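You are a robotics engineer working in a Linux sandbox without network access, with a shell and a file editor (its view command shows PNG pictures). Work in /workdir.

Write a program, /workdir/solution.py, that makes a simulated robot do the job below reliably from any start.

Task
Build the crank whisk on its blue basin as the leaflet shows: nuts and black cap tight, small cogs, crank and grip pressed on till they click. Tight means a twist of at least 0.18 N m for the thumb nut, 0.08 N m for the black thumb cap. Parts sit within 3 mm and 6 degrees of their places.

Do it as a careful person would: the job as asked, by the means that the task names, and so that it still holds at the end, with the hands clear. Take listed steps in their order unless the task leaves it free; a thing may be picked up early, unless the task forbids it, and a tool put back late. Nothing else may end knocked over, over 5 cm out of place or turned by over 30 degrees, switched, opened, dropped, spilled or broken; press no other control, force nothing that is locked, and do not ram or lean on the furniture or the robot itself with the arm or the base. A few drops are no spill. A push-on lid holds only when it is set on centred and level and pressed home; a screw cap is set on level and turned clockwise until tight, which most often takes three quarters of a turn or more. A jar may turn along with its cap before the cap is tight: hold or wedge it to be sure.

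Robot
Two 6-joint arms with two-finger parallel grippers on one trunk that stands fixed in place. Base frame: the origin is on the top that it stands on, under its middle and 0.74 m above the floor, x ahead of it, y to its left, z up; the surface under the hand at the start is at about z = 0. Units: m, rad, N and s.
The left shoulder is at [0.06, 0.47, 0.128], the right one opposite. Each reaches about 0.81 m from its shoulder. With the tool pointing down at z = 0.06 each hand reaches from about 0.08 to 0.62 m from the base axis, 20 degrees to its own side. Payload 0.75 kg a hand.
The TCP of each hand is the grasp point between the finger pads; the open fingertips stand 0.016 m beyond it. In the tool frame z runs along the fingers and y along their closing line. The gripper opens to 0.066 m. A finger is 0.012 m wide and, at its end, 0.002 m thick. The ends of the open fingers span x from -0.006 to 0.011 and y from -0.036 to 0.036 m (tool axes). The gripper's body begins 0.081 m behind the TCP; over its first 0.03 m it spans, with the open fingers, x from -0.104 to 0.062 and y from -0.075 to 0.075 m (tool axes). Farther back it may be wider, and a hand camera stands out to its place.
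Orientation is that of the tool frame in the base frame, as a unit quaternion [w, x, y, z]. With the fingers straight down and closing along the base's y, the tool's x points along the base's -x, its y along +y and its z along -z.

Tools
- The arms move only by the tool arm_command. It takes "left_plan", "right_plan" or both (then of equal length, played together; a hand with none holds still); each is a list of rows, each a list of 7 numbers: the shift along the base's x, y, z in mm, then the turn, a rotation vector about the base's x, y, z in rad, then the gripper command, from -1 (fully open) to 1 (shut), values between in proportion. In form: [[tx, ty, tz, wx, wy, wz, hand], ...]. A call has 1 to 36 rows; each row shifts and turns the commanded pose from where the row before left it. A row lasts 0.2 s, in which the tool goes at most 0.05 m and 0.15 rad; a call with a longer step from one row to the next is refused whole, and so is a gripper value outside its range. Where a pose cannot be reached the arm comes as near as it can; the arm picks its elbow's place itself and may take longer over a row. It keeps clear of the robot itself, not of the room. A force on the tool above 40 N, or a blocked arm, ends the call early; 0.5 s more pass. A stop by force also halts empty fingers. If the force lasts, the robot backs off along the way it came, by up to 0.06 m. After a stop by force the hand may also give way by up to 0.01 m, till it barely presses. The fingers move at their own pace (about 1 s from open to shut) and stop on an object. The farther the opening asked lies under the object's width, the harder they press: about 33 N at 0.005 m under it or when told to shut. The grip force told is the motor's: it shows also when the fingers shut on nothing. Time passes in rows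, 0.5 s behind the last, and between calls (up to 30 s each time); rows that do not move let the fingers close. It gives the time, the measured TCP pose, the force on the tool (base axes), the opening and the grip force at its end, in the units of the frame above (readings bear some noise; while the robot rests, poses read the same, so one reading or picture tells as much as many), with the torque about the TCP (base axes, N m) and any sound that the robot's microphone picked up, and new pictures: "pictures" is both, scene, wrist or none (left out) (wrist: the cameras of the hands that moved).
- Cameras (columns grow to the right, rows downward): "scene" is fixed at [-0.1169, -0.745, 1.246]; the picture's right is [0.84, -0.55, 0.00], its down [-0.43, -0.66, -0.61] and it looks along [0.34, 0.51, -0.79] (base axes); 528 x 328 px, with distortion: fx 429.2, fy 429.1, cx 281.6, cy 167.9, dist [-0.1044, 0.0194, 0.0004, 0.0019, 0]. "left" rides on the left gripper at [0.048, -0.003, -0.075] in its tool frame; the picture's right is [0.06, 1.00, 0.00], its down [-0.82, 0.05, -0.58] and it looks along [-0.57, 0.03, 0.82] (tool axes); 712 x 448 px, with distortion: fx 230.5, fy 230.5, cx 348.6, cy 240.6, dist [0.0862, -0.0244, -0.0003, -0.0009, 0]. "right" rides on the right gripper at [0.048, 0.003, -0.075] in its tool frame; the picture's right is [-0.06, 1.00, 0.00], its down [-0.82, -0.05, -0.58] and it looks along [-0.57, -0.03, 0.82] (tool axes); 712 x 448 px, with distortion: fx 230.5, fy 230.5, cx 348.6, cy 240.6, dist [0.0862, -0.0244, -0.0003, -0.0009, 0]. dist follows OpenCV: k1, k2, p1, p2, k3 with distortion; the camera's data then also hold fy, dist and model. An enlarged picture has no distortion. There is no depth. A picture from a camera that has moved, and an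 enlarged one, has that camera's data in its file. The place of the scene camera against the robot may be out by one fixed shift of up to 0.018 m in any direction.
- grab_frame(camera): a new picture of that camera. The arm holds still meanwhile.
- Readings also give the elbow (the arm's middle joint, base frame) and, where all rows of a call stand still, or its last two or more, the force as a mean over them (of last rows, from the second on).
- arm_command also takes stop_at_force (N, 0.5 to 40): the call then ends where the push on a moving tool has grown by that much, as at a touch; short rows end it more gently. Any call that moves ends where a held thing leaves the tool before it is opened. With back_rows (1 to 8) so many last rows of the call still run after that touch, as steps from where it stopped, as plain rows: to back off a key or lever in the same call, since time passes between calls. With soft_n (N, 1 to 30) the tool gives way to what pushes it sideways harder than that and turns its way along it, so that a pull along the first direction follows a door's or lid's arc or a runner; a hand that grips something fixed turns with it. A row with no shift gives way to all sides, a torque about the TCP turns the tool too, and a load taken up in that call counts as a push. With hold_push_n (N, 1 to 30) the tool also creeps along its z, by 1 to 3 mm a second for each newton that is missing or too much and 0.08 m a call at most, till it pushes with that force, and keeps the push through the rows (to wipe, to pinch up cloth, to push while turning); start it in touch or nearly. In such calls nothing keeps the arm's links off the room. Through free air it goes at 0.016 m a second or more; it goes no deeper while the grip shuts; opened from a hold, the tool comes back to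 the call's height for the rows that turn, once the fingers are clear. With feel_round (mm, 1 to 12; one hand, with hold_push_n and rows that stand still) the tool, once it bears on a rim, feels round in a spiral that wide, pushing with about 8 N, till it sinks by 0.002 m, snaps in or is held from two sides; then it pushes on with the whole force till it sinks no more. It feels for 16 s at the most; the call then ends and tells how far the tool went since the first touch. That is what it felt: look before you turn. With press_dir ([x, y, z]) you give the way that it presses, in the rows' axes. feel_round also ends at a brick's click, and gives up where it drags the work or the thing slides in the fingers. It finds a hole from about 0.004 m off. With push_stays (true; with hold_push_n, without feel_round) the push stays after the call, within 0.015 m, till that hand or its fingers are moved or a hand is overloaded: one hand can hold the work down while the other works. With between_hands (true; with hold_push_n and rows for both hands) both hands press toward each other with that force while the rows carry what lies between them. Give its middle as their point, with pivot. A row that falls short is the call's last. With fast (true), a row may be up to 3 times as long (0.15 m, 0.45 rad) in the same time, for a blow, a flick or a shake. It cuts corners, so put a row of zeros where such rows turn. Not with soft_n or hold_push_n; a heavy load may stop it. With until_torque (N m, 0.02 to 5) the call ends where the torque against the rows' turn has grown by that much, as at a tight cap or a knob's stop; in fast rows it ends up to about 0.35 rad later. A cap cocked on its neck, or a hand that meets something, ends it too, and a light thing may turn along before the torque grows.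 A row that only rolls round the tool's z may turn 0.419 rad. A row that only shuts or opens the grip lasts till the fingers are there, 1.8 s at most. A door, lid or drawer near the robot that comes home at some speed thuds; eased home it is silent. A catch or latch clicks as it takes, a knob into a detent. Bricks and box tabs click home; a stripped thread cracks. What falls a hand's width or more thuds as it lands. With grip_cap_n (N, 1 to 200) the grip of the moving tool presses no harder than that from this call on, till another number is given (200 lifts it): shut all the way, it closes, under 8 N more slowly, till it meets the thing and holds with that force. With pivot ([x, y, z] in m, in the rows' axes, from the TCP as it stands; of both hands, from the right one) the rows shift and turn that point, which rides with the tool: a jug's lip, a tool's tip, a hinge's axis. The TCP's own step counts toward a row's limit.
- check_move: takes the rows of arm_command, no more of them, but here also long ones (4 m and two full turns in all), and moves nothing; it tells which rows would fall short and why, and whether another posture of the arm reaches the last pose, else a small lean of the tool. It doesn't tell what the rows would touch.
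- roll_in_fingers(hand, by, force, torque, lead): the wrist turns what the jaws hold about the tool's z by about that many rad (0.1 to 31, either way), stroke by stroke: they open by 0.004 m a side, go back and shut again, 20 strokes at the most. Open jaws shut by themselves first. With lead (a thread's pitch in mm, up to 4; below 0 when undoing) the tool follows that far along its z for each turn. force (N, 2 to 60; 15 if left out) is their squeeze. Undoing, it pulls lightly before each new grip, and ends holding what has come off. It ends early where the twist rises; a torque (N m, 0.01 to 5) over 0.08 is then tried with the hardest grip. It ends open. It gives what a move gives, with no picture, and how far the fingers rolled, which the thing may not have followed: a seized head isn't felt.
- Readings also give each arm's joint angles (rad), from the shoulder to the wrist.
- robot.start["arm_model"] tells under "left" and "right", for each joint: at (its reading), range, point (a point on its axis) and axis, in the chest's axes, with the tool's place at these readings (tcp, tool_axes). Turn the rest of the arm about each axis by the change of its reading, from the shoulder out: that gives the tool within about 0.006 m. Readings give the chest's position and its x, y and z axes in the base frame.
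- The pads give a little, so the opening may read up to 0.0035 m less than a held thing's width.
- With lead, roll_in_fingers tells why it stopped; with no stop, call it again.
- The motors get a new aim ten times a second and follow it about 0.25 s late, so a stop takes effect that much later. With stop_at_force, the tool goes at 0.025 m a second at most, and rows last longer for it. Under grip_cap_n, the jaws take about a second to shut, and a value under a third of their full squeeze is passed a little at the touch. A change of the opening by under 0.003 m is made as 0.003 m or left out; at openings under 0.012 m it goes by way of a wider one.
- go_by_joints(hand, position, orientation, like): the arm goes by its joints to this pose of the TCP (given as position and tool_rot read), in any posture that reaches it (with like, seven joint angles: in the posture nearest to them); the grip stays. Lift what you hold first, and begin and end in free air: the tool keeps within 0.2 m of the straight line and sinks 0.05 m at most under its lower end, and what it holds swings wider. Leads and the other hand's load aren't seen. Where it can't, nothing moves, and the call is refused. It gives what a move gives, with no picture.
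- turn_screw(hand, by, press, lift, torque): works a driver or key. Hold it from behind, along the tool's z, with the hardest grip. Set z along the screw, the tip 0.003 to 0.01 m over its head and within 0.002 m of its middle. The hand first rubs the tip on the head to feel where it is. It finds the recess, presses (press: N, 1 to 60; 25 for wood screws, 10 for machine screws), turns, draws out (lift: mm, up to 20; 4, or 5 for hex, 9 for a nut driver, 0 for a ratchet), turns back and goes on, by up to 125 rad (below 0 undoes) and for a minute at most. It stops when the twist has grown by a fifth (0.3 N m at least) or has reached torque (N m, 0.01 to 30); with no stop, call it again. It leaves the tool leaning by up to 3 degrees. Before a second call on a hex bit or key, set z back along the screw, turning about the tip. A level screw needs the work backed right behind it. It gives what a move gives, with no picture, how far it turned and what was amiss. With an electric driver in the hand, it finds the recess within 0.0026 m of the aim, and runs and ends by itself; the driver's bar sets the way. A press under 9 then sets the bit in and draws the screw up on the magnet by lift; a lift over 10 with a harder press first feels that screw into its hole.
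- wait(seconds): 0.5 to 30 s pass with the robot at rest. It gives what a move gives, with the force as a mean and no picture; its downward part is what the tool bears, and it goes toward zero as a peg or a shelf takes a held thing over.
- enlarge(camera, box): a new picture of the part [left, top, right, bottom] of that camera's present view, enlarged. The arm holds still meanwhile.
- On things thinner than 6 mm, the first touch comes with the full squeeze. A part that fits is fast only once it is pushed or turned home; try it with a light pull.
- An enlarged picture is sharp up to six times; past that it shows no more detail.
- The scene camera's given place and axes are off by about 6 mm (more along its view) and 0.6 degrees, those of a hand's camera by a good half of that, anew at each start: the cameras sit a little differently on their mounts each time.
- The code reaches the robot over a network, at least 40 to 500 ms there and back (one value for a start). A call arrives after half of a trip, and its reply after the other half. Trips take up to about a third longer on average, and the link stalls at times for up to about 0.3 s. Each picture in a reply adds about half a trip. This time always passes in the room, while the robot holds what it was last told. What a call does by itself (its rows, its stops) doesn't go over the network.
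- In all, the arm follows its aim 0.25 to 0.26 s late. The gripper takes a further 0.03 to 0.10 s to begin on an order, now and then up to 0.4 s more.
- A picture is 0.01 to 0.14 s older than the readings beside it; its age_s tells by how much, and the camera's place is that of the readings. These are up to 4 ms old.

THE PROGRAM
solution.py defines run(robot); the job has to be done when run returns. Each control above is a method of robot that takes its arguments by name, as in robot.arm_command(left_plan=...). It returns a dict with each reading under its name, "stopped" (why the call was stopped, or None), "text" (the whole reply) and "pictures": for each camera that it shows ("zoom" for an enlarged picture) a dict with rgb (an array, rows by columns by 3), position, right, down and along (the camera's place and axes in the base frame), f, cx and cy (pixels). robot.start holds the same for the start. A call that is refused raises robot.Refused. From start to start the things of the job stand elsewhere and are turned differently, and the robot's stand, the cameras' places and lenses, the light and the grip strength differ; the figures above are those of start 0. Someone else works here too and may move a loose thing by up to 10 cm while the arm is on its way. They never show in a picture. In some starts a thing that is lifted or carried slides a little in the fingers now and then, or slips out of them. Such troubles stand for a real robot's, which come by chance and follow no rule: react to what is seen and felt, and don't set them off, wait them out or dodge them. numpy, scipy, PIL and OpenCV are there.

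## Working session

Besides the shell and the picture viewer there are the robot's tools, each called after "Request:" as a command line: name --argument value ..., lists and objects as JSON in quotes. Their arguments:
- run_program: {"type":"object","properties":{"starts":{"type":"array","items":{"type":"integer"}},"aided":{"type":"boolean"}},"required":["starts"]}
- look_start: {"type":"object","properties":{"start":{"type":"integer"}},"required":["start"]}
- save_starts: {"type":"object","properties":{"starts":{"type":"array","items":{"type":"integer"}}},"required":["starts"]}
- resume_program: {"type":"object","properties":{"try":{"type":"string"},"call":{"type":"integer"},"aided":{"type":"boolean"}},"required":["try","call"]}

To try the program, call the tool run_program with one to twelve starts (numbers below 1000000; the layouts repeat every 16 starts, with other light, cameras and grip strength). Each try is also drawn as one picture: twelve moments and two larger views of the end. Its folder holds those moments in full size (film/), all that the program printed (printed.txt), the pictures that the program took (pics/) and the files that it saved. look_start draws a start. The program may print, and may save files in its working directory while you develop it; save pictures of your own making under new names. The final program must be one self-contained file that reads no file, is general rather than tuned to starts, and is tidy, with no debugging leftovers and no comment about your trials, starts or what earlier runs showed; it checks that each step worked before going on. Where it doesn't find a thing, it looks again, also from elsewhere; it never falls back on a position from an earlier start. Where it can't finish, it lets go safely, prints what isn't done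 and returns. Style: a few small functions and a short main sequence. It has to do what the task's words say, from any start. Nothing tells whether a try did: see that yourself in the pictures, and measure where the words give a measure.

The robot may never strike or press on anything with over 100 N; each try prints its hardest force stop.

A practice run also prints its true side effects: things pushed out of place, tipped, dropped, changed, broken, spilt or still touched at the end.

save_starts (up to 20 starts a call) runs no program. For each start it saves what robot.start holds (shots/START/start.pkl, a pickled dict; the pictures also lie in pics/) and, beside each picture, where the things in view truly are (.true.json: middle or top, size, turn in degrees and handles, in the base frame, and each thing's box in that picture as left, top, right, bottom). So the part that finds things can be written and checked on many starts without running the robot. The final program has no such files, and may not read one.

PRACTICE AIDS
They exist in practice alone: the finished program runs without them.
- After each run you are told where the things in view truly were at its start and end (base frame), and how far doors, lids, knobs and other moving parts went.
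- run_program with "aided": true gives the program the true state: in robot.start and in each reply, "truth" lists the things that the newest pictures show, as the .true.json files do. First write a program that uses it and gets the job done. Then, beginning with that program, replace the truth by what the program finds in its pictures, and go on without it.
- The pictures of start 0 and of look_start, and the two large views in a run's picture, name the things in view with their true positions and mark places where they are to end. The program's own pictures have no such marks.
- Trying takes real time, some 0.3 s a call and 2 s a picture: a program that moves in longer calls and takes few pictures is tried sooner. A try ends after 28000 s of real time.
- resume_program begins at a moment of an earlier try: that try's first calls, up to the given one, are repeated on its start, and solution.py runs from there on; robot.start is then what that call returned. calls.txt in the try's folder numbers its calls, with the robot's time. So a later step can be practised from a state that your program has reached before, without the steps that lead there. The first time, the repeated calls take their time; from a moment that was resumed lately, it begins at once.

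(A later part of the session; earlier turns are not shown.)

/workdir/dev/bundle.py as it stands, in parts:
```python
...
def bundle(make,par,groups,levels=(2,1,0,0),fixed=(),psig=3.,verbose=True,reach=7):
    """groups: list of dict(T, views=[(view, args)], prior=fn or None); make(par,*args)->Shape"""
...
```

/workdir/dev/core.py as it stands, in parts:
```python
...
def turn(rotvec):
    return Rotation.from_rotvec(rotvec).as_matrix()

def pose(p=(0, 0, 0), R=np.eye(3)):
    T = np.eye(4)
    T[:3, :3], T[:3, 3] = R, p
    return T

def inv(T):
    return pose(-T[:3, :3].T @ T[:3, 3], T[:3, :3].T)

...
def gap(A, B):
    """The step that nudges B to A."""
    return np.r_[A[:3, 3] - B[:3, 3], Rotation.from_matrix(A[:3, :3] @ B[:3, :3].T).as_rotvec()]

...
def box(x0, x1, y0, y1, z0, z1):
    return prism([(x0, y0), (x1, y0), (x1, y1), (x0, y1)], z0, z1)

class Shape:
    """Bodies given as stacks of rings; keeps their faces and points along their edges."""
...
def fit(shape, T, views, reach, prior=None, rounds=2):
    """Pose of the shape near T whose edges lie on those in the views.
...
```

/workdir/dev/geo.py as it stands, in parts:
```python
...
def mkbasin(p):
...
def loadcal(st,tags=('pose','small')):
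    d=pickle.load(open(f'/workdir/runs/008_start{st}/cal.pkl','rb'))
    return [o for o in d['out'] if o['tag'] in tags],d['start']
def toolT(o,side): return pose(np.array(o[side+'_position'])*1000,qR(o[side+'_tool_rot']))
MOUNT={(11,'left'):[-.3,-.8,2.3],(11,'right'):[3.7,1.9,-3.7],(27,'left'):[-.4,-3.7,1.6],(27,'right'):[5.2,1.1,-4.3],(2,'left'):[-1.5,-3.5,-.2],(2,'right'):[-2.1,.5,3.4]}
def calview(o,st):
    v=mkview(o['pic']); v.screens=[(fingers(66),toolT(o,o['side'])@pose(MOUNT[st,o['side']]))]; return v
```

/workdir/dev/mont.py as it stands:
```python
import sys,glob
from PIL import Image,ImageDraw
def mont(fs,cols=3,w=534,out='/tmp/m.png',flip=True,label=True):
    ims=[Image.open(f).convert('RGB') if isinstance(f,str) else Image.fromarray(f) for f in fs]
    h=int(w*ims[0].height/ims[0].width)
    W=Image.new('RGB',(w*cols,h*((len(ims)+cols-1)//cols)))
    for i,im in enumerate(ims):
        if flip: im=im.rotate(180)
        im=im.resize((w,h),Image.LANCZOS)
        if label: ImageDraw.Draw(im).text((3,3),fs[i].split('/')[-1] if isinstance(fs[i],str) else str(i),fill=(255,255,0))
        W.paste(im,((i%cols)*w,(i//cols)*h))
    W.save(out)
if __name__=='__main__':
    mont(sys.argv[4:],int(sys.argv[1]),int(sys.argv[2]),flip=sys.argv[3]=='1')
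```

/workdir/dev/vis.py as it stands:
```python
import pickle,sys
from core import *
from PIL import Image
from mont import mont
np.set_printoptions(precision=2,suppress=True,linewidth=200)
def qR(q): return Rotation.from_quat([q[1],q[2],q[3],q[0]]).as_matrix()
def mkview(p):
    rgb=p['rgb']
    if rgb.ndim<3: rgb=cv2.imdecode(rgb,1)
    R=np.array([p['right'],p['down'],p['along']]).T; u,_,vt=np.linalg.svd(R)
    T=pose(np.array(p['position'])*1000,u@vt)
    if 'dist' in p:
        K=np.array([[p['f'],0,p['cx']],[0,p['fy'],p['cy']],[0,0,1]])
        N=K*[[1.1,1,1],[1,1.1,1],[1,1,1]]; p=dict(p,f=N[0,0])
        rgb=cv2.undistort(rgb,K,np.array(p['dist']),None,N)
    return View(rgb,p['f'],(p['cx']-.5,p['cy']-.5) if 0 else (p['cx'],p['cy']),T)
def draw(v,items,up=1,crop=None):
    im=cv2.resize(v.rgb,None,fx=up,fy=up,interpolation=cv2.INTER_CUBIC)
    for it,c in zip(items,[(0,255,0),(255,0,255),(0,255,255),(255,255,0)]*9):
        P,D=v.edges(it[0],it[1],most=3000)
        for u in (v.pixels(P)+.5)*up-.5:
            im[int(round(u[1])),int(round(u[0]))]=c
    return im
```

View /tmp/m.png

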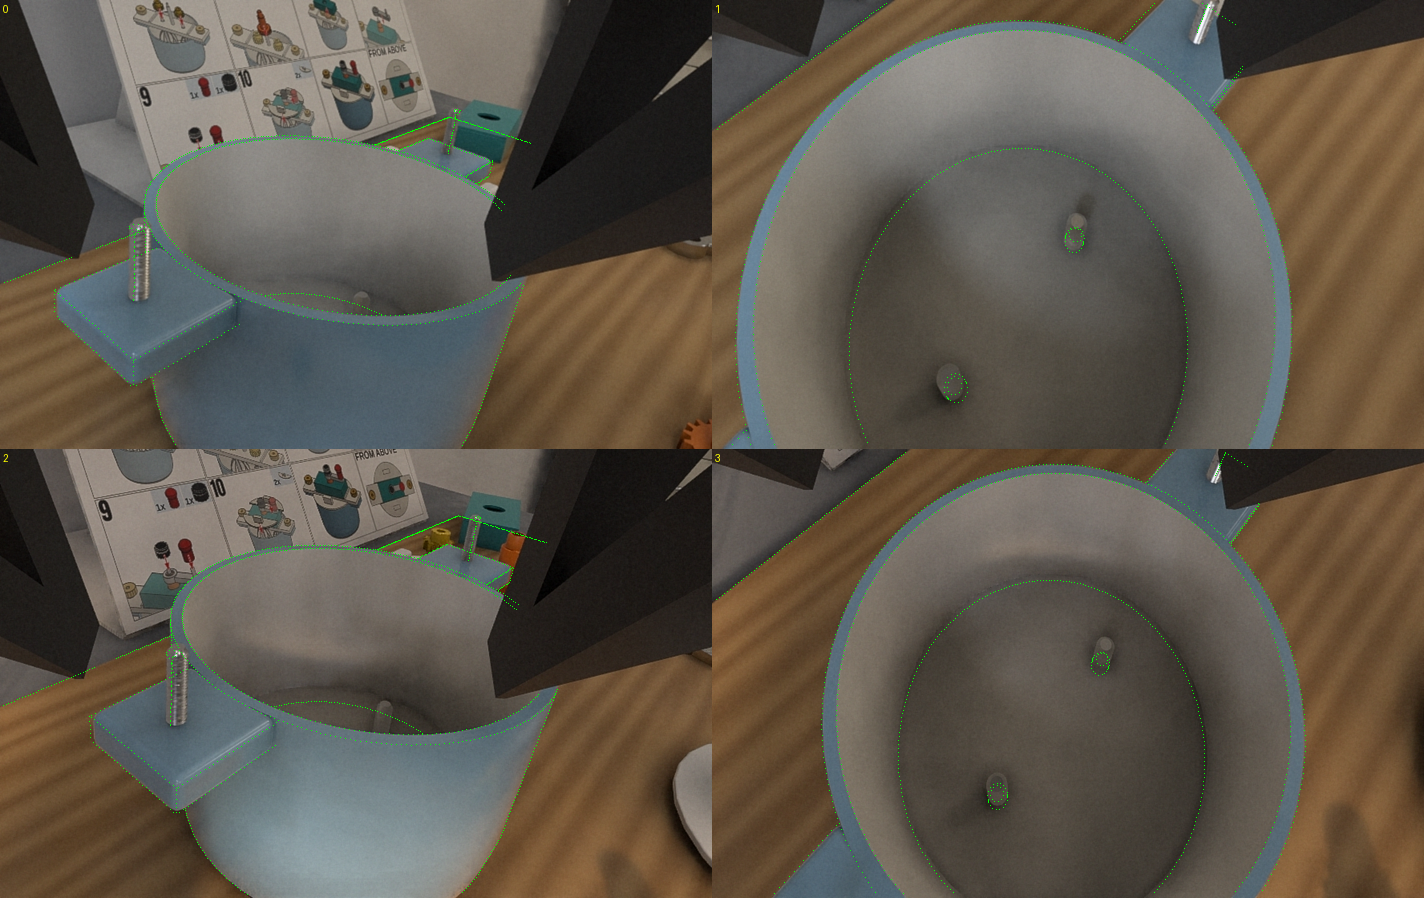

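```bash
cd /workdir; cat > /tmp/a.py <<'EOF'
import sys; sys.path.insert(0,'/workdir/dev')
from geo import *
par=pickle.load(open('dev/basin.pkl','rb')); par.update(sr=3,sx=98,pz=26,px=32,zfl=6,rfl=66,ez1=95.5,H=96)
S=Shape(*mkbasin(par),box(-460,460,-165,165,-12,0),spacing=2)
M={}
for st,c in ((11,[345,0,12]),(27,[345,0,12]),(2,[345,50,12])):
  d,s=loadcal(st)
  T0=pose(c,turn(-Z*np.pi/2))
  for o in d:
    v=calview(o,st); best=(0,)
    for reach in (40,20,70):
        T,sc,H=fit(S,T0,[v],reach,prior=lambda T:gap(T,T0)/np.r_[[30]*3,[.06]*3])
        if sc>best[0]: best=sc,T,H
    sc,T,H=best
    M.setdefault((st,o['side']),[]).append(dict(sc=sc,T=T,H=H,T0=T0,cam=v.T,tool=toolT(o,o['side']),q=np.delete(o[o['side']+'_joint angles'],2),tag=o['tag'],cmd=o['cmd'],F=o[o['side']+'_force'],M=o[o['side']+'_wrist_torque']))
for k,m in M.items(): print(k,np.sort([x['sc'] for x in m])[::5])
pickle.dump(M,open('dev/meas.pkl','wb'))
EOF
export OMP_NUM_THREADS=1 OPENBLAS_NUM_THREADS=1; time python3 /tmp/a.py | tail -9
cat > dev/armfit.py <<'EOF'
from vis import *
from scipy.optimize import least_squares
def fk(side,q):
    sg=-1 if side=='left' else 1
    p=np.array([60,-470*sg,128.]); R=turn(Z*q[0]*sg); ax=[Z*sg,R@Y]; pt=[p,p]
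    R=R@turn(Y*q[1]); p=p+R@[59.55,0,300]; ax.append(R@Y); pt.append(p)
    R=R@turn(Y*q[2]); ax.append(R@Z*sg*SG4); pt.append(p); p=p+R@Z*300
    R=R@turn(Z*q[3]*sg*SG4); ax.append(R@Y); pt.append(p)
    R=R@turn(Y*q[4]); ax.append(R@Z*sg); pt.append(p)
    R=R@turn(Z*q[5]*sg); p=p+R@Z*199.7
    return pose(p,R),np.array(ax),np.array(pt)
SG4=1
M=pickle.load(open('/workdir/dev/meas.pkl','rb'))
if __name__=='__main__':
  for k,m in M.items():
    e=np.array([gap(fk(k[1],x['q'])[0],x['tool']) for x in m])*[1,1,1,57,57,57]
    print(k,e.mean(0),e.std(0))
    e=np.array([gap(x['T0']@inv(x['T'])@x['tool'],x['tool']) for x in m if x['sc']>.55])*[1,1,1,57,57,57]
    print('   err',e.mean(0),e.std(0))
EOF
cd dev; python3 armfit.py
```

```text
(11, 'left') [0.35 0.67 0.68 0.69 0.69 0.7  0.72 0.73 0.74 0.74 0.75 0.77 0.77 0.81]
(11, 'right') [0.5  0.63 0.67 0.67 0.69 0.69 0.69 0.7  0.71 0.72 0.72 0.74 0.79 0.83]
(27, 'left') [0.28 0.63 0.65 0.66 0.67 0.68 0.69 0.7  0.7  0.71 0.71 0.73 0.74 0.78]
(27, 'right') [0.51 0.63 0.65 0.68 0.68 0.69 0.69 0.7  0.7  0.71 0.72 0.75 0.78 0.82]
(2, 'left') [0.56 0.68 0.7  0.72 0.73 0.73 0.74 0.75 0.76 0.78 0.79 0.79 0.81 0.82]
(2, 'right') [0.58 0.7  0.71 0.71 0.71 0.72 0.73 0.73 0.74 0.75 0.76 0.77 0.77 0.79]
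(11, 'left') [-0.03  0.04 -0.01  0.03 -0.02 -0.04] [0.25 0.19 0.29 0.07 0.07 0.07]
   err [ 5.03  4.04 -4.28  2.59  0.81 -1.05] [4.33 5.33 2.72 1.2  0.99 1.49]
(11, 'right') [-0.07 -0.09  0.01 -0.03 -0.01  0.04] [0.21 0.23 0.27 0.06 0.06 0.06]
   err [ 4.94  1.42 -6.88 -1.4   1.   -2.81] [3.79 2.39 1.11 0.56 0.81 0.54]
(27, 'left') [-0.01  0.05 -0.04  0.04 -0.02 -0.03] [0.24 0.21 0.31 0.08 0.08 0.07]
   err [ 7.21  3.92 -4.62  2.73  0.83 -0.88] [5.25 6.46 4.75 1.43 0.92 1.56]
(27, 'right') [-0.03 -0.11  0.02 -0.04 -0.01  0.04] [0.24 0.21 0.32 0.06 0.07 0.07]
   err [ 4.06  2.99 -6.83 -1.28  0.8  -2.58] [4.96 2.45 1.43 0.52 0.77 0.49]
(2, 'left') [-0.02  0.03 -0.    0.02 -0.01 -0.03] [0.24 0.22 0.32 0.08 0.06 0.07]
   err [-0.65 -4.33 -1.06 -0.71 -1.23  1.62] [2.16 2.82 2.49 0.76 0.38 0.46]
(2, 'right') [-0.01 -0.04 -0.03 -0.03 -0.01  0.03] [0.3  0.24 0.36 0.07 0.07 0.07]
   err [ 1.67 -2.75 -0.64 -1.64 -0.63  0.7 ] [1.29 0.82 1.19 0.19 0.36 0.43]
real	0m37.395s
user	0m36.811s
sys	0m0.160s
```

```bash
cd /workdir/dev; cat > /tmp/b.py <<'EOF'
import sys; sys.path.insert(0,'/workdir/dev')
from armfit import *
from geo import MOUNT
def torques(side,q):
    T,ax,pt=fk(side,q)
    com=[(pt[1]+pt[2])/2,pt[2]*.5+pt[4]*.5,pt[4]+T[:3,2]*85]; mass=[.8,.75,.9]
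    tau=np.zeros(6)
    for j in range(6):
        for c,m,first in zip(com,mass,(1,3,5)):
            if j<=first: tau[j]+=ax[j]@np.cross((c-pt[j])/1000,-Z*9.81*m)
    return tau
def twist(ax,pt,dq,T):
    for a,p,d in list(zip(ax,pt,dq))[::-1]:
        R=turn(a*d); T=pose(p-R@p,R)@T
    return T
for k,m in M.items():
    for i,x in enumerate(m):
        x['tau']=torques(k[1],x['q']); _,x['ax'],x['pt']=fk(k[1],x['q'])
        dq=x['q']-m[i-1]['q']; x['dir']=np.where(abs(dq)>.003,np.sign(dq),m[i-1].get('dir',np.zeros(6)))
    m=[x for x in m if x['sc']>.6]
    print(k)
    for name,use in (('offsets',[1,0,0,0,0]),('+flex',[1,1,0,0,0]),('+flex+base',[1,1,0,0,1]),('+sign',[1,1,1,0,0]),('+dir',[1,1,1,1,0])):
        use=np.repeat(use+[1],6)
        sig=np.r_[[.05]*6,[.005,.005,.005,.03,.03,.03],[.005]*6,[.005]*6,[3,3,3,.01,.01,.01],[3,3,3,.006,.006,.006]]
        def pred(t,x):
            t=t*sig*use
            dq=t[:6]+t[6:12]*x['tau']+t[12:18]*np.tanh(x['tau']/.03)+t[18:24]*x['dir']
            tool=twist(x['ax'],x['pt'],dq,x['tool'])
            cam=pose(t[24:27],turn(t[27:30]))@tool@pose(t[30:33],turn(t[33:36]))@inv(x['tool'])@x['cam']
            return cam
        def res(t,raw=False):
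            r=[]
            for x in m:
                e=gap(x['cam']@inv(pred(t,x))@x['T0'],x['T'])
                if raw: r.append(gap(pred(t,x)@inv(x['cam'])@x['tool'],x['T0']@inv(x['T'])@x['tool'])); continue
                r.append(x['L']@e)
            return np.array(r) if raw else np.r_[np.concatenate(r),t]
        for x in m: x['L']=np.linalg.cholesky(np.linalg.inv(np.linalg.inv(x['H'])+np.diag([.5]*3+[.002]*3)**2)).T
        t=least_squares(res,np.zeros(36),loss='soft_l1',max_nfev=8).x
        r=res(t,True)*[1,1,1,57,57,57]; t=t*sig*use
        print(f'  {name:10s} mad',np.median(abs(r),0)*1.5)
        if name in('+flex','+dir'): print('     off',t[:6]*57,'flex',t[6:12]*57,'sign',t[12:18]*57,'dir',t[18:24]*57,'mount',t[30:33],t[33:]*57,'fing',MOUNT[k])
EOF
export OMP_NUM_THREADS=1 OPENBLAS_NUM_THREADS=1; time python3 /tmp/b.py
```

```text
(11, 'left')Traceback (most recent call last):
  File "/tmp/b.py", line 38, in <module>
    for x in m: x['L']=np.linalg.cholesky(np.linalg.inv(np.linalg.inv(x['H'])+np.diag([.5]*3+[.002]*3)**2)).T
                       ~~~~~~~~~~~~~~~~~~^^^^^^^^^^^^^^^^^^^^^^^^^^^^^^^^^^^^^^^^^^^^^^^^^^^^^^^^^^^^^^^^^^
    r = gufunc(a, signature=signature)
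    raise LinAlgError("Matrix is not positive definite")
numpy.linalg.LinAlgError: Matrix is not positive definite

real	0m0.589s
user	0m0.546s
sys	0m0.035s
```

```bash
cd /workdir/dev; sed -i "s/np.linalg.inv(x\['H'\])/np.linalg.inv(x['H']+1e-4*np.eye(6))/" /tmp/b.py; export OMP_NUM_THREADS=1 OPENBLAS_NUM_THREADS=1; time python3 /tmp/b.py
```

```text
(11, 'left')
  offsets    mad [2.93 2.15 1.64 0.12 0.34 0.52]
  +flex      mad [6.   2.97 1.07 0.26 0.56 0.5 ]
     off [-0.4   0.6  -0.6  -1.36  2.89 -0.65] flex [-0.    0.03 -0.02 -0.34  0.22  0.  ] sign [-0.  0. -0.  0. -0.  0.] dir [-0. -0.  0.  0. -0. -0.] mount [-0.26  0.5   0.21] [-0.04  0.    0.01] fing [-0.3, -0.8, 2.3]
  +flex+base mad [4.81 2.2  1.1  0.24 0.47 0.42]
  +sign      mad [5.69 2.87 1.08 0.24 0.59 0.51]
  +dir       mad [5.65 2.78 1.04 0.24 0.58 0.52]
     off [-0.42  0.62 -0.61 -1.38  2.84 -0.66] flex [ 0.    0.03 -0.02 -0.33  0.24 -0.  ] sign [-0.    0.01 -0.01 -0.03  0.02 -0.  ] dir [-0.02 -0.01 -0.01  0.01  0.01 -0.01] mount [-0.29  0.5   0.22] [-0.03 -0.    0.01] fing [-0.3, -0.8, 2.3]
(11, 'right')
  offsets    mad [2.68 1.72 2.04 0.09 0.16 0.12]
  +flex      mad [1.69 1.76 1.22 0.14 0.31 0.12]
     off [-0.15  1.82 -0.66 -0.85  1.21  2.94] flex [ 0.   -0.08 -0.06 -0.44 -0.36  0.  ] sign [ 0. -0. -0. -0.  0.  0.] dir [ 0. -0. -0.  0.  0. -0.] mount [-3.2  -0.37  1.29] [-0.01 -0.08  0.04] fing [3.7, 1.9, -3.7]
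  +flex+base mad [2.67 2.23 1.66 0.09 0.18 0.14]
  +sign      mad [1.73 1.78 1.24 0.15 0.29 0.12]
  +dir       mad [1.98 1.79 1.18 0.17 0.27 0.13]
     off [-0.16  1.8  -0.66 -0.83  1.17  2.91] flex [-0.   -0.07 -0.06 -0.48 -0.32 -0.  ] sign [-0.    0.02 -0.01 -0.    0.01 -0.  ] dir [-0.04 -0.01 -0.01 -0.05  0.01  0.  ] mount [-3.18 -0.34  1.23] [-0.01 -0.08  0.04] fing [3.7, 1.9, -3.7]
(27, 'left')
  offsets    mad [3.1  2.06 1.69 0.17 0.23 0.49]
  +flex      mad [2.05 2.68 1.11 0.35 0.25 0.48]
     off [-0.62  2.54 -2.15 -1.33  3.53 -0.67] flex [-0.   -0.2   0.07 -0.27  0.28  0.  ] sign [-0. -0. -0. -0. -0.  0.] dir [-0. -0. -0.  0. -0.  0.] mount [0.52 4.37 3.25] [-0.1   0.24  0.03] fing [-0.4, -3.7, 1.6]
  +flex+base mad [0.86 0.73 1.44 0.14 0.24 0.21]
  +sign      mad [2.13 2.06 1.08 0.55 0.33 0.35]
  +dir       mad [2.07 2.79 0.9  0.33 0.19 0.41]
     off [-0.63  2.55 -2.89 -1.34  3.51 -0.69] flex [-0.   -0.19  0.26 -1.02 -0.29  0.  ] sign [-0.    0.02 -0.02  0.15  0.17  0.  ] dir [-0.03  0.02  0.01 -0.03  0.01 -0.05] mount [0.73 4.35 2.37] [-0.11  0.22  0.03] fing [-0.4, -3.7, 1.6]
(27, 'right')
  offsets    mad [0.72 1.18 0.57 0.07 0.13 0.17]
  +flex      mad [1.42 1.36 1.95 0.16 0.31 0.1 ]
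     off [-0.07  1.63 -0.49 -0.85  1.24  2.76] flex [-0.   -0.09 -0.06 -0.65 -0.39 -0.  ] sign [ 0. -0. -0.  0.  0. -0.] dir [-0. -0.  0.  0. -0. -0.] mount [-5.35  0.12  1.77] [ 0.   -0.23  0.04] fing [5.2, 1.1, -4.3]
  +flex+base mad [2.49 1.49 2.35 0.19 0.24 0.07]
  +sign      mad [1.56 1.34 1.75 0.14 0.3  0.1 ]
  +dir       mad [0.82 0.73 0.74 0.08 0.21 0.12]
     off [-0.06  0.56 -0.04 -0.82  1.37  2.82] flex [ 0.   -0.04 -0.03 -0.54 -0.69 -0.  ] sign [-0.    0.01 -0.   -0.05  0.14 -0.  ] dir [-0.05 -0.02 -0.01 -0.01 -0.04 -0.03] mount [-9.03 -0.08  5.91] [ 0.07 -0.21  0.04] fing [5.2, 1.1, -4.3]
(2, 'left')
  offsets    mad [4.29 1.42 1.39 0.25 0.54 0.32]
  +flex      mad [1.76 2.06 1.5  0.28 0.36 0.3 ]
     off [ 0.79 -0.99  0.91 -0.8  -1.95  2.2 ] flex [ 0.    0.11 -0.03 -0.   -0.14  0.  ] sign [-0. -0.  0. -0. -0. -0.] dir [-0. -0. -0.  0.  0. -0.] mount [0.94 1.67 1.7 ] [-0.21  0.13 -0.03] fing [-1.5, -3.5, -0.2]
  +flex+base mad [0.78 0.53 0.47 0.1  0.14 0.1 ]
  +sign      mad [2.45 2.01 1.44 0.26 0.34 0.34]
  +dir       mad [2.57 2.13 1.42 0.26 0.36 0.35]
     off [ 0.73 -0.93  0.81 -0.74 -1.91  2.09] flex [ 0.    0.1  -0.02  0.53  0.12  0.  ] sign [-0.   -0.01  0.01 -0.07 -0.1   0.  ] dir [ 0.02 -0.02 -0.02  0.03  0.01 -0.02] mount [0.77 1.86 1.58] [-0.24  0.15 -0.03] fing [-1.5, -3.5, -0.2]
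(2, 'right')
  offsets    mad [1.74 1.8  1.41 0.35 0.24 0.13]
  +flex      mad [0.84 0.36 0.35 0.06 0.1  0.14]
     off [ 0.21  0.67 -0.5  -1.49  1.15 -0.48] flex [ 0.   -0.04 -0.    0.01  0.05 -0.  ] sign [-0.  0. -0. -0. -0.  0.] dir [-0. -0.  0.  0.  0.  0.] mount [-0.49  0.62 -0.96] [-0.16  0.02 -0.01] fing [-2.1, 0.5, 3.4]
  +flex+base mad [0.45 0.41 0.47 0.06 0.09 0.08]
  +sign      mad [0.91 0.45 0.32 0.07 0.12 0.19]
  +dir       mad [0.81 0.44 0.3  0.06 0.09 0.12]
     off [ 0.21  0.63 -0.47 -1.49  1.14 -0.48] flex [-0.   -0.04 -0.01 -0.05 -0.02 -0.  ] sign [-0.    0.01 -0.    0.02  0.02 -0.  ] dir [-0.01 -0.02 -0.01 -0.01 -0.01 -0.03] mount [-0.51  0.64 -0.86] [-0.16  0.01 -0.01] fing [-2.1, 0.5, 3.4]
real	1m26.439s
user	1m25.681s
sys	0m0.073s
```

```bash
cd /workdir/dev; python3 - <<'EOF'
s=open('/tmp/b.py').read()
s=s.replace("        t=least_squares(res,np.zeros(36),loss='soft_l1',max_nfev=8).x\n","""        t=np.zeros(36); n=len(m)*6
        for it in range(10):
            r=res(t)
            if it in(0,2): J=np.stack([(res(t+e*1e-3)-r)*1e3 if u else np.r_[np.zeros(n),e] for e,u in zip(np.eye(36),use)],1)
            nr=np.linalg.norm(r[:n].reshape(-1,6),axis=1); w=np.r_[np.repeat(1/(1+(nr/max(3,np.median(nr)))**2),6),np.ones(36)]
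            t=t-np.linalg.solve(J.T@(J*w[:,None]),J.T@(w*r))
""").replace("np.median(abs(r),0)*1.5)","np.median(abs(r),0)*1.5,np.percentile(nr,[50,80,95]))").replace("[.005,.005,.005,.03,.03,.03]","[.005,.005,.005,.05,.05,.05]")
open('/tmp/b.py','w').write(s)
EOF
export OMP_NUM_THREADS=1 OPENBLAS_NUM_THREADS=1; time python3 /tmp/b.py
```

```text
(11, 'left')
  offsets    mad [3.08 1.47 1.8  0.18 0.32 0.55] [4.56 5.92 7.01]
  +flex      mad [2.3  2.38 0.94 0.29 0.24 0.54] [4.3  5.   5.96]
     off [-0.48  2.18 -2.52 -1.34  3.46 -0.66] flex [ 0.   -0.13  0.22 -0.32  0.12  0.  ] sign [0. 0. 0. 0. 0. 0.] dir [0. 0. 0. 0. 0. 0.] mount [-0.38  1.33  0.59] [-0.16 -0.27  0.02] fing [-0.3, -0.8, 2.3]
  +flex+base mad [0.47 0.44 0.29 0.09 0.09 0.12] [1.02 1.47 2.37]
  +sign      mad [2.36 2.31 0.97 0.3  0.23 0.54] [4.29 4.95 6.22]
  +dir       mad [2.34 2.31 0.99 0.29 0.24 0.53] [4.27 4.8  6.01]
     off [-0.47  2.17 -2.74 -1.34  3.45 -0.66] flex [ 0.   -0.13  0.28 -0.39 -0.15  0.  ] sign [ 0.    0.02 -0.03  0.02  0.07  0.  ] dir [-0.02 -0.02  0.    0.    0.01 -0.04] mount [-0.35  1.27  0.46] [-0.15 -0.27  0.01] fing [-0.3, -0.8, 2.3]
(11, 'right')
  offsets    mad [0.41 1.05 0.45 0.09 0.13 0.16] [1.69 2.4  3.46]
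  +flex      mad [0.44 1.08 0.49 0.05 0.13 0.16] [1.53 2.31 3.31]
     off [-0.13  0.69 -1.02 -0.81  1.32  3.03] flex [ 0.   -0.03  0.14 -0.22 -0.02  0.  ] sign [0. 0. 0. 0. 0. 0.] dir [0. 0. 0. 0. 0. 0.] mount [-5.82 -1.36  5.81] [-0.04  0.14  0.05] fing [3.7, 1.9, -3.7]
  +flex+base mad [0.36 0.45 0.48 0.05 0.05 0.05] [0.75 1.47 2.74]
  +sign      mad [0.41 0.96 0.51 0.08 0.13 0.14] [1.36 2.31 3.22]
  +dir       mad [0.51 0.89 0.54 0.07 0.12 0.13] [1.26 2.26 2.91]
     off [-0.17  0.75 -1.05 -0.77  1.33  2.98] flex [ 0.   -0.04  0.15 -0.26 -0.46  0.  ] sign [ 0.    0.01 -0.01 -0.01  0.1   0.  ] dir [-0.03 -0.   -0.01 -0.03 -0.01 -0.03] mount [-5.81 -1.17  5.78] [-0.02  0.14  0.05] fing [3.7, 1.9, -3.7]
(27, 'left')
  offsets    mad [3.13 1.73 1.9  0.19 0.3  0.57] [5.11 6.59 7.82]
  +flex      mad [2.23 2.44 0.9  0.25 0.22 0.57] [4.77 5.48 6.95]
     off [-0.59  2.21 -2.62 -1.36  3.43 -0.59] flex [ 0.   -0.12  0.22 -0.38  0.2   0.  ] sign [0. 0. 0. 0. 0. 0.] dir [0. 0. 0. 0. 0. 0.] mount [0.97 4.17 1.93] [-0.13  0.21  0.03] fing [-0.4, -3.7, 1.6]
  +flex+base mad [0.47 0.38 0.31 0.11 0.1  0.13] [1.2  1.75 2.88]
  +sign      mad [2.36 2.4  0.97 0.29 0.24 0.55] [4.6  5.71 6.99]
  +dir       mad [2.34 2.22 1.   0.29 0.22 0.48] [4.56 5.69 6.97]
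     off [-0.57  2.21 -2.9  -1.38  3.4  -0.59] flex [ 0.   -0.13  0.3  -0.78 -0.13  0.  ] sign [ 0.    0.02 -0.03  0.09  0.09  0.  ] dir [-0.03  0.01  0.   -0.02  0.01 -0.06] mount [1.06 4.2  1.75] [-0.12  0.2   0.03] fing [-0.4, -3.7, 1.6]
(27, 'right')
  offsets    mad [0.49 0.95 0.48 0.07 0.16 0.17] [1.68 2.17 3.29]
  +flex      mad [0.45 0.94 0.64 0.07 0.14 0.15] [1.55 2.11 3.  ]
     off [-0.07  0.51 -0.73 -0.83  1.28  2.86] flex [ 0.   -0.02  0.1  -0.2   0.11  0.  ] sign [0. 0. 0. 0. 0. 0.] dir [0. 0. 0. 0. 0. 0.] mount [-7.76 -0.25  6.48] [ 0.02 -0.07  0.02] fing [5.2, 1.1, -4.3]
  +flex+base mad [0.41 0.42 0.43 0.04 0.08 0.06] [0.9  1.41 1.98]
  +sign      mad [0.48 0.84 0.62 0.09 0.14 0.14] [1.31 2.1  2.97]
  +dir       mad [0.58 0.73 0.62 0.08 0.14 0.13] [1.17 1.94 2.67]
     off [-0.1   0.56 -0.79 -0.8   1.28  2.8 ] flex [ 0.   -0.03  0.12 -0.26 -0.3   0.  ] sign [ 0.    0.01 -0.01 -0.01  0.08  0.  ] dir [-0.03 -0.01 -0.   -0.04 -0.   -0.03] mount [-7.76 -0.09  6.38] [ 0.03 -0.08  0.03] fing [5.2, 1.1, -4.3]
(2, 'left')
  offsets    mad [3.54 1.45 1.33 0.26 0.44 0.34] [2.99 3.92 6.78]
  +flex      mad [2.74 1.89 1.39 0.26 0.37 0.33] [2.46 3.39 5.75]
     off [ 0.66 -0.84  0.79 -0.73 -1.89  2.06] flex [ 0.    0.09 -0.02  0.09 -0.35  0.  ] sign [0. 0. 0. 0. 0. 0.] dir [0. 0. 0. 0. 0. 0.] mount [0.83 1.77 1.52] [-0.19  0.1  -0.02] fing [-1.5, -3.5, -0.2]
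  +flex+base mad [0.32 0.41 0.39 0.07 0.07 0.09] [1.06 1.45 1.93]
  +sign      mad [2.82 1.85 1.34 0.26 0.36 0.33] [2.47 3.36 5.67]
  +dir       mad [2.79 1.97 1.34 0.27 0.36 0.3 ] [2.38 3.33 4.94]
     off [ 0.68 -0.85  0.84 -0.74 -1.91  2.08] flex [ 0.    0.09 -0.03  0.25 -0.14  0.  ] sign [ 0.   -0.01  0.01 -0.03 -0.04  0.  ] dir [ 0.03 -0.01 -0.01  0.02  0.01 -0.02] mount [0.88 1.82 1.52] [-0.19  0.12 -0.02] fing [-1.5, -3.5, -0.2]
(2, 'right')
  offsets    mad [0.81 0.55 0.63 0.09 0.11 0.12] [1.28 1.95 2.62]
  +flex      mad [0.75 0.32 0.35 0.08 0.15 0.13] [1.15 1.66 2.07]
     off [ 0.23  0.81 -0.9  -1.53  1.15 -0.46] flex [ 0.   -0.05  0.1  -0.22 -0.3   0.  ] sign [0. 0. 0. 0. 0. 0.] dir [0. 0. 0. 0. 0. 0.] mount [-0.18  0.46 -2.05] [-0.2  -0.02 -0.01] fing [-2.1, 0.5, 3.4]
  +flex+base mad [0.45 0.34 0.37 0.05 0.09 0.05] [0.76 1.11 1.56]
  +sign      mad [0.78 0.38 0.36 0.07 0.14 0.12] [1.07 1.7  2.09]
  +dir       mad [0.81 0.43 0.36 0.07 0.13 0.1 ] [1.   1.55 2.02]
     off [ 0.22  0.79 -0.84 -1.52  1.13 -0.49] flex [ 0.   -0.04  0.09 -0.26 -0.39  0.  ] sign [ 0.    0.01 -0.01  0.02  0.04  0.  ] dir [-0.01 -0.01 -0.01 -0.01 -0.01 -0.03] mount [-0.2   0.49 -2.  ] [-0.2  -0.02 -0.  ] fing [-2.1, 0.5, 3.4]
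real	0m18.170s
user	0m17.920s
sys	0m0.072s
```

```bash
cd /workdir/dev; python3 - <<'EOF'
s=open('/tmp/b.py').read()
s=s.replace("(('offsets',[1,0,0,0,0]),('+flex',[1,1,0,0,0]),('+flex+base',[1,1,0,0,1]),('+sign',[1,1,1,0,0]),('+dir',[1,1,1,1,0]))","(('base',[1,0,0,0,1]),('+flex',[1,1,0,0,1]),('+dir',[1,1,1,1,1]))")
s=s.replace("[3,3,3,.01,.01,.01]","[6,6,6,.02,.02,.02]")
s=s.replace("if name in('+flex','+dir'): print('     off',t[:6]*57,'flex',t[6:12]*57,'sign',t[12:18]*57,'dir',t[18:24]*57,'mount',t[30:33],t[33:]*57,'fing',MOUNT[k])",
"""if name=='+flex': print('     off',t[:6]*57,'flex',t[6:12]*57,'base',t[24:27]+np.cross(t[27:30],x['pt'][0]),t[27:30]*57,'mount',t[30:33],t[33:]*57,'sum',t[30:33]+MOUNT[k])
        if name=='+dir': print('     sign',t[12:18]*57,'dir',t[18:24]*57)""")
open('/tmp/b.py','w').write(s)
EOF
export OMP_NUM_THREADS=1 OPENBLAS_NUM_THREADS=1; time python3 /tmp/b.py
```

```text
(11, 'left')
  base       mad [0.43 0.45 0.32 0.08 0.1  0.09] [1.03 1.51 2.47]
  +flex      mad [0.48 0.44 0.28 0.09 0.09 0.11] [1.01 1.46 2.37]
     off [-0.61  0.29 -0.08 -1.12  3.1  -0.04] flex [ 0.   -0.    0.03  0.24  0.19  0.  ] base [11.7   0.43  2.21] [ 0.09 -0.26 -1.01] mount [-1.09 -0.06  1.9 ] [-0.23 -0.17  0.01] sum [-1.39 -0.86  4.2 ]
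  +dir       mad [0.47 0.39 0.31 0.08 0.1  0.1 ] [0.92 1.39 2.46]
     sign [ 0.    0.   -0.    0.06  0.    0.  ] dir [-0.01  0.   -0.   -0.01 -0.   -0.03]
(11, 'right')
  base       mad [0.45 0.44 0.48 0.05 0.06 0.05] [0.79 1.44 2.71]
  +flex      mad [0.35 0.45 0.48 0.05 0.05 0.05] [0.75 1.46 2.74]
     off [-0.25 -0.04  0.25 -0.69  1.21  3.26] flex [ 0.    0.01 -0.    0.1   0.1   0.  ] base [4.64 0.5  0.71] [ 0.01 -0.2   0.43] mount [-5.67 -0.9   7.1 ] [-0.01  0.09  0.04] sum [-1.97  1.    3.4 ]
  +dir       mad [0.42 0.42 0.42 0.05 0.05 0.06] [0.76 1.33 2.57]
     sign [ 0.   -0.    0.   -0.01  0.02  0.  ] dir [-0.01 -0.02 -0.01 -0.01 -0.01 -0.01]
(27, 'left')
  base       mad [0.43 0.4  0.31 0.1  0.1  0.12] [1.26 1.98 3.04]
  +flex      mad [0.48 0.38 0.3  0.11 0.09 0.13] [1.2  1.73 2.88]
     off [-0.75  0.18  0.   -1.12  3.07  0.12] flex [0.   0.01 0.03 0.27 0.29 0.  ] base [12.85  0.23  2.3 ] [ 0.13 -0.32 -1.11] mount [0.13 2.61 3.11] [-0.21  0.33  0.03] sum [-0.27 -1.09  4.71]
  +dir       mad [0.4  0.39 0.28 0.11 0.1  0.14] [1.18 1.69 2.68]
     sign [ 0.    0.    0.    0.07 -0.01  0.  ] dir [-0.02 -0.   -0.01 -0.02 -0.01 -0.03]
(27, 'right')
  base       mad [0.47 0.48 0.43 0.04 0.09 0.06] [0.87 1.55 2.07]
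  +flex      mad [0.41 0.43 0.43 0.04 0.08 0.06] [0.9  1.41 1.98]
     off [-0.16 -0.02  0.09 -0.71  1.21  3.05] flex [0.   0.01 0.02 0.03 0.11 0.  ] base [ 4.   -0.06  0.45] [-0.03 -0.19  0.37] mount [-7.7   0.17  7.44] [ 0.05 -0.11  0.04] sum [-2.5   1.27  3.14]
  +dir       mad [0.41 0.43 0.39 0.05 0.08 0.06] [0.72 1.32 2.01]
     sign [ 0.   -0.    0.   -0.01 -0.    0.  ] dir [-0.02 -0.02 -0.01 -0.02 -0.01 -0.02]
(2, 'left')
  base       mad [0.38 0.37 0.4  0.08 0.07 0.09] [1.03 1.4  2.05]
  +flex      mad [0.33 0.42 0.39 0.07 0.07 0.08] [1.05 1.46 1.93]
     off [ 0.63  0.57 -0.2  -0.63 -1.83  1.82] flex [0.   0.01 0.02 0.06 0.02 0.  ] base [-6.1   1.37  1.54] [-0.02 -0.53  0.4 ] mount [0.48 2.41 4.1 ] [-0.08  0.01 -0.02] sum [-1.02 -1.09  3.9 ]
  +dir       mad [0.37 0.45 0.41 0.06 0.07 0.07] [0.85 1.35 1.79]
     sign [ 0.    0.01 -0.   -0.02  0.01  0.  ] dir [-0.02 -0.01 -0.01 -0.02 -0.02 -0.05]
(2, 'right')
  base       mad [0.41 0.39 0.42 0.06 0.08 0.06] [0.77 1.19 1.54]
  +flex      mad [0.45 0.35 0.39 0.05 0.09 0.05] [0.75 1.11 1.56]
     off [ 0.15  0.07  0.1  -1.45  0.91 -0.34] flex [ 0.   -0.01  0.    0.06  0.1   0.  ] base [3.3  0.1  2.08] [-0.08 -0.04  0.29] mount [-0.09  0.88  0.  ] [-0.17 -0.04  0.  ] sum [-2.19  1.38  3.4 ]
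  +dir       mad [0.41 0.32 0.38 0.06 0.09 0.06] [0.71 1.15 1.35]
     sign [ 0.    0.    0.    0.01 -0.01  0.  ] dir [-0.01 -0.01 -0.   -0.01 -0.01 -0.03]
real	0m11.777s
user	0m11.661s
sys	0m0.040s
```

```bash
cd /workdir/dev
cat > /tmp/b.py <<'EOF'
import sys; sys.path.insert(0,'/workdir/dev')
from armfit import *
for k,m in M.items():
    E=[];D=[];F=[]
    for i,x in enumerate(m[1:],1):
        T=pose(x['cmd'][0]*1000,x['cmd'][1]); q=x['q'].copy()
        for _ in range(4):
            A,ax,pt=fk(k[1],q); J=np.c_[np.cross(ax,A[:3,3]-pt),ax].T; q=q+np.linalg.solve(J,gap(T,A))
        tau=J.T@np.r_[np.array(x['F'])/1000,x['M']]
        E.append(q-x['q']); D.append(x['q']-m[i-1]['q']); F.append(tau)
    E,D,F=np.array(E)*1000,np.array(D),np.array(F)
    tag=np.array([x['tag']=='pose' for x in m[1:]])
    print(k)
    for name,sel in (('big',tag),('small',~tag)):
      print('  ',name,' '.join('[%5.1f %5.1f sd%.1f]'%(np.median(E[sel&(D[:,j]>.004),j]),np.median(E[sel&(D[:,j]<-.004),j]),1.5*np.median(abs(E[sel&(D[:,j]>.004),j]-np.median(E[sel&(D[:,j]>.004),j])))) for j in range(6)))
    print('   kp',[round(-np.polyfit(np.clip(E[:,j],-12,12)/1000,F[:,j],1)[0]) for j in range(6)],'tau',np.median(abs(F[tag]),0))
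    q=np.array([x['q'] for x in m]).ravel()
    print([(Q,round(np.std((q+Q/2)%Q-Q/2)*1000,2)) for Q in (np.radians(.088),2*np.pi/4096)])
EOF
python3 /tmp/b.py 2>/dev/null
```

```text
(11, 'left')
   big [ 18.5  14.8 sd18.6] [ 10.1  -5.6 sd15.4] [  7.7  -4.5 sd33.8] [-22.1 -39.3 sd15.4] [-11.7 -24.7 sd26.5] [ 15.0  17.5 sd28.3]
   small [ 25.7 174.4 sd29.4] [ 15.1  -9.9 sd9.6] [-114.5  -6.2 sd201.6] [-41.5 -42.9 sd331.7] [ -9.6 -47.9 sd625.5] [ 32.9  24.3 sd54.3]
   kp [14, -39, 88, -8, 3, 0] tau [0.51 1.2  4.06 0.35 2.06 0.04]
[(np.float64(0.00153588974175501), np.float64(0.46)), (0.0015339807878856412, np.float64(0.42))]
(11, 'right')
   big [ 10.3   2.2 sd4.2] [  9.7 -15.2 sd14.6] [ 10.2  -4.1 sd10.2] [-12.2 -24.5 sd7.3] [-13.7 -21.9 sd22.1] [  9.2   0.1 sd13.2]
   small [  8.2   1.6 sd7.3] [ 18.5   nan sd11.3] [  4.8 -14.7 sd9.1] [ -9.1 -10.3 sd4.5] [  3.7  -3.8 sd7.7] [  2.1  -4.6 sd4.8]
   kp [30, -65, 240, 0, -116, 0] tau [0.48 1.82 5.15 0.25 3.02 0.03]
[(np.float64(0.00153588974175501), np.float64(0.43)), (0.0015339807878856412, np.float64(0.44))]
(27, 'left')
   big [ 19.2  14.1 sd21.1] [ 11.5  -9.4 sd11.9] [  4.8  -4.8 sd27.0] [-22.6 -40.3 sd19.0] [ -8.3 -22.2 sd30.2] [ 13.0  15.0 sd37.3]
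   small [180.3  15.3 sd245.4] [ 12.7 -11.9 sd10.5] [-109.4  -4.5 sd182.7] [-21.9 -47.4 sd297.6] [ -7.6 -37.4 sd629.4] [ 25.4  19.0 sd74.5]
   kp [17, -34, 112, -10, -11, -1] tau [0.57 1.21 3.74 0.38 2.1  0.02]
[(np.float64(0.00153588974175501), np.float64(0.44)), (0.0015339807878856412, np.float64(0.45))]
(27, 'right')
   big [  9.2   1.9 sd4.6] [ 12.8 -14.3 sd16.2] [  6.6 -11.0 sd15.8] [ -9.8 -21.9 sd8.1] [-10.0 -18.1 sd21.8] [  8.3  -1.1 sd7.8]
   small [  7.5   1.8 sd2.5] [  3.2   0.2 sd13.5] [  5.3  -9.4 sd17.0] [-10.1 -12.3 sd1.5] [ -1.1  -3.8 sd9.0] [  5.5  -3.7 sd3.2]
   kp [49, -83, 251, -2, -152, 1] tau [0.53 1.74 5.23 0.28 2.94 0.03]
[(np.float64(0.00153588974175501), np.float64(0.43)), (0.0015339807878856412, np.float64(0.45))]
(2, 'left')
   big [ 15.5  11.9 sd13.5] [ 12.7 -10.2 sd18.3] [  5.2  -4.1 sd21.0] [-16.6 -31.6 sd14.8] [ -7.1 -11.0 sd24.7] [ 12.0   9.4 sd32.9]
   small [ 22.3  14.3 sd6.1] [  3.7  -2.5 sd7.8] [  8.2   2.3 sd11.0] [-28.6 -33.6 sd0.5] [ -8.4 -31.6 sd13.5] [ 14.8   5.7 sd33.0]
   kp [27, -5, 110, -7, -17, 1] tau [0.57 0.93 3.52 0.27 2.16 0.04]
[(np.float64(0.00153588974175501), np.float64(0.44)), (0.0015339807878856412, np.float64(0.44))]
(2, 'right')
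   big [  9.5   4.0 sd4.7] [ 15.5 -14.4 sd19.1] [ 12.6 -10.0 sd13.3] [-12.9 -22.5 sd7.9] [-14.8 -32.6 sd33.3] [ 10.7   2.8 sd9.1]
   small [  7.0  -0.9 sd6.7] [ 17.3 -20.1 sd3.6] [ -1.8 -20.3 sd5.5] [-18.5 -33.7 sd27.0] [ -0.9 -10.4 sd10.4] [  3.4  -5.0 sd4.0]
   kp [32, -44, 231, -3, -156, 1] tau [0.44 1.13 5.27 0.25 3.04 0.04]
[(np.float64(0.00153588974175501), np.float64(0.45)), (0.0015339807878856412, np.float64(0.46))]
```

```bash
cd /workdir; cat > dev/kin.py <<'EOF'
from core import *
UPPER, BEND, FORE, HAND = 305.85, .196, 300., 199.7
def forward(q):
    """Tool pose, from the shoulder, at these joint angles."""
    R = turn(Z * q[0])
    fore = R @ turn(Y * (q[1] + q[2]))
    tool = fore @ Rotation.from_euler('ZYZ', q[3:]).as_matrix()
    return pose(R @ turn(Y * (q[1] + BEND)) @ Z * UPPER + fore @ Z * FORE + tool @ Z * HAND, tool)
def inverse(T, near):
    w = T[:3, 3] - T[:3, 2] * HAND
    d = np.linalg.norm(w)
    rise = np.arctan2(np.hypot(w[0], w[1]), w[2])
    a = np.arccos(np.clip((UPPER ** 2 + d * d - FORE ** 2) / (2 * UPPER * d), -1, 1))
    b = np.arccos(np.clip((FORE ** 2 + d * d - UPPER ** 2) / (2 * FORE * d), -1, 1))
    q = [np.arctan2(w[1], w[0]), rise - a - BEND, a + b + BEND]
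    M = (turn(Z * q[0]) @ turn(Y * (rise + b))).T @ T[:3, :3]
    wrist = np.array([np.arctan2(M[1, 2], M[0, 2]), np.arccos(np.clip(M[2, 2], -1, 1)), np.arctan2(M[2, 1], -M[2, 0])])
    return np.r_[q, wrist]
EOF
cat > solution.py <<'EOF'
import sys; sys.path.insert(0,'/workdir/dev')
from kin import *
from vis import qR
import pickle
def run(robot):
    S=pose([60,470,128]); sg=np.array([-1,1,1,-1,1,-1])
    r=robot.start; log=[]
    def rd(r): return inverse(inv(S)@pose(np.array(r['left_position'])*1000,qR(r['left_tool_rot'])),None)
    c=inverse(inv(S)@pose(np.array(r['left_position'])*1000,np.diag([-1.,1,-1])),None)
    def go(q,n=1,tag='',**k):
        nonlocal c
        W=[forward(c+(q-c)*i/n) for i in range(n+1)]
        rows=[[*map(float,gap(b,a)),-1] for a,b in zip(W,W[1:])]
        r=robot.arm_command(left_plan=rows,**k); c=q
        log.append((tag,c.copy(),rd(r),np.delete(r['left_joint angles'],2)*sg,r['left_force'],r['left_wrist_torque'],r['text'],r['t']))
    q0=inverse(inv(S)@pose([330,130,200],turn(-Z*.9)@turn(-Y*.3)@np.diag([-1.,1,-1])),None)
    go(q0,10,'init')
    for j in range(6):
        e=np.eye(6)[j]
        go(c+e*.05,2,f'{j}+'); go(c,1,f'{j}w');go(c,5,f'{j}w')
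        for i in range(7): go(c-e*.003,1,f'{j}-')
        go(c-e*.05,2,f'{j}--')
        for i in range(7): go(c+e*.003,1,f'{j}+s')
    go(c+np.array([.2,-.1,.2,.3,-.2,.5]),5,'big');go(c,1,'w');go(c,5,'w')
    go(c-np.array([.2,-.1,.2,.3,-.2,.5]),15,'big');go(c,1,'w');go(c,5,'w')
    pickle.dump(log,open('log.pkl','wb'))
EOF
```

```text
(no output)
```

Request:
run_program --starts '[11,6]' --aided true

```text
start 11: the program ran to its end; ended at 116 s after 115 calls; force stops 0; side effects: none; picture: runs/009_start11/film.png
truly, at the start (base frame, m): eared whisking basin middle [0.345, 0.0, 0.072], turned -90.0 degrees; whisk bridge middle [0.335, 0.3, 0.061], turned -90.0 degrees; wire beater middle [0.508, 0.133, 0.068], turned 120.0 degrees; wire beater middle [0.419, 0.278, 0.068], turned -122.0 degrees; splash guard middle [0.457, -0.225, 0.027], turned -90.0 degrees; splash guard middle [0.367, -0.225, 0.027], turned -90.0 degrees; drive cog middle [0.239, -0.16, 0.038], turned 132.0 degrees; cog housing middle [0.303, -0.39, 0.026], turned 68.0 degrees; small cog middle [0.239, -0.015, 0.022], turned -180.0 degrees; thumb nut middle [0.223, 0.077, 0.02], turned 79.0 degrees; small cog middle [0.191, -0.024, 0.022], turned 15.0 degrees; thumb nut middle [0.193, 0.188, 0.02], turned 57.0 degrees; crank arm middle [0.183, -0.24, 0.027], turned -97.0 degrees; black thumb cap middle [0.314, 0.158, 0.021], turned -67.0 degrees; crank grip middle [0.397, -0.415, 0.025], turned 21.0 degrees; whisk board middle [0.345, 0.0, 0.016], turned -90.0 degrees
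truly, at the end (base frame, m): eared whisking basin middle [0.345, 0.0, 0.072], turned -90.0 degrees; whisk bridge middle [0.335, 0.3, 0.061], turned -90.0 degrees; wire beater middle [0.508, 0.133, 0.068], turned 120.0 degrees; wire beater middle [0.419, 0.278, 0.068], turned -122.0 degrees; splash guard middle [0.457, -0.225, 0.027], turned -90.0 degrees; splash guard middle [0.367, -0.225, 0.027], turned -90.0 degrees; drive cog middle [0.239, -0.16, 0.038], turned 132.0 degrees; cog housing middle [0.303, -0.39, 0.026], turned 68.0 degrees; small cog middle [0.239, -0.015, 0.022], turned -180.0 degrees; thumb nut middle [0.223, 0.077, 0.02], turned 79.0 degrees; small cog middle [0.191, -0.024, 0.022], turned 15.0 degrees; thumb nut middle [0.193, 0.188, 0.02], turned 57.0 degrees; crank arm middle [0.183, -0.24, 0.027], turned -97.0 degrees; black thumb cap middle [0.314, 0.158, 0.021], turned -67.0 degrees; crank grip middle [0.397, -0.415, 0.025], turned 21.0 degrees; whisk board middle [0.345, 0.0, 0.016], turned -90.0 degrees

start 6: the program ran to its end; ended at 107 s after 115 calls; force stops 0; side effects: none; picture: runs/009_start6/film.png
truly, at the start (base frame, m): eared whisking basin middle [0.345, 0.0, 0.072], turned -90.0 degrees; whisk bridge middle [0.335, 0.3, 0.061], turned -90.0 degrees; wire beater middle [0.502, 0.123, 0.068], turned 37.0 degrees; wire beater middle [0.417, 0.39, 0.068], turned 62.0 degrees; splash guard middle [0.457, -0.225, 0.027], turned -90.0 degrees; splash guard middle [0.346, -0.253, 0.027], turned -95.0 degrees; drive cog middle [0.403, -0.484, 0.031], turned -39.0 degrees; cog housing middle [0.359, -0.394, 0.026], turned 12.0 degrees; small cog middle [0.232, 0.015, 0.022], turned 140.0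 degrees; thumb nut middle [0.192, 0.082, 0.02], turned -151.0 degrees; small cog middle [0.491, -0.378, 0.022], turned -169.0 degrees; thumb nut middle [0.425, 0.21, 0.02], turned -42.0 degrees; crank arm middle [0.2, -0.218, 0.027], turned 135.0 degrees; black thumb cap middle [0.209, 0.429, 0.021], turned -58.0 degrees; crank grip middle [0.293, -0.279, 0.024], turned -20.0 degrees; whisk board middle [0.345, 0.0, 0.016], turned -90.0 degrees
truly, at the end (base frame, m): eared whisking basin middle [0.345, 0.0, 0.072], turned -90.0 degrees; whisk bridge middle [0.335, 0.3, 0.061], turned -90.0 degrees; wire beater middle [0.502, 0.123, 0.068], turned 37.0 degrees; wire beater middle [0.417, 0.39, 0.068], turned 62.0 degrees; splash guard middle [0.457, -0.225, 0.027], turned -90.0 degrees; splash guard middle [0.346, -0.253, 0.027], turned -95.0 degrees; drive cog middle [0.403, -0.484, 0.031], turned -39.0 degrees; cog housing middle [0.359, -0.394, 0.026], turned 12.0 degrees; small cog middle [0.232, 0.015, 0.022], turned 140.0 degrees; thumb nut middle [0.192, 0.082, 0.02], turned -151.0 degrees; small cog middle [0.491, -0.378, 0.022], turned -169.0 degrees; thumb nut middle [0.425, 0.21, 0.02], turned -42.0 degrees; crank arm middle [0.2, -0.218, 0.027], turned 135.0 degrees; black thumb cap middle [0.209, 0.429, 0.021], turned -58.0 degrees; crank grip middle [0.293, -0.279, 0.024], turned -20.0 degrees; whisk board middle [0.345, 0.0, 0.016], turned -90.0 degrees
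```

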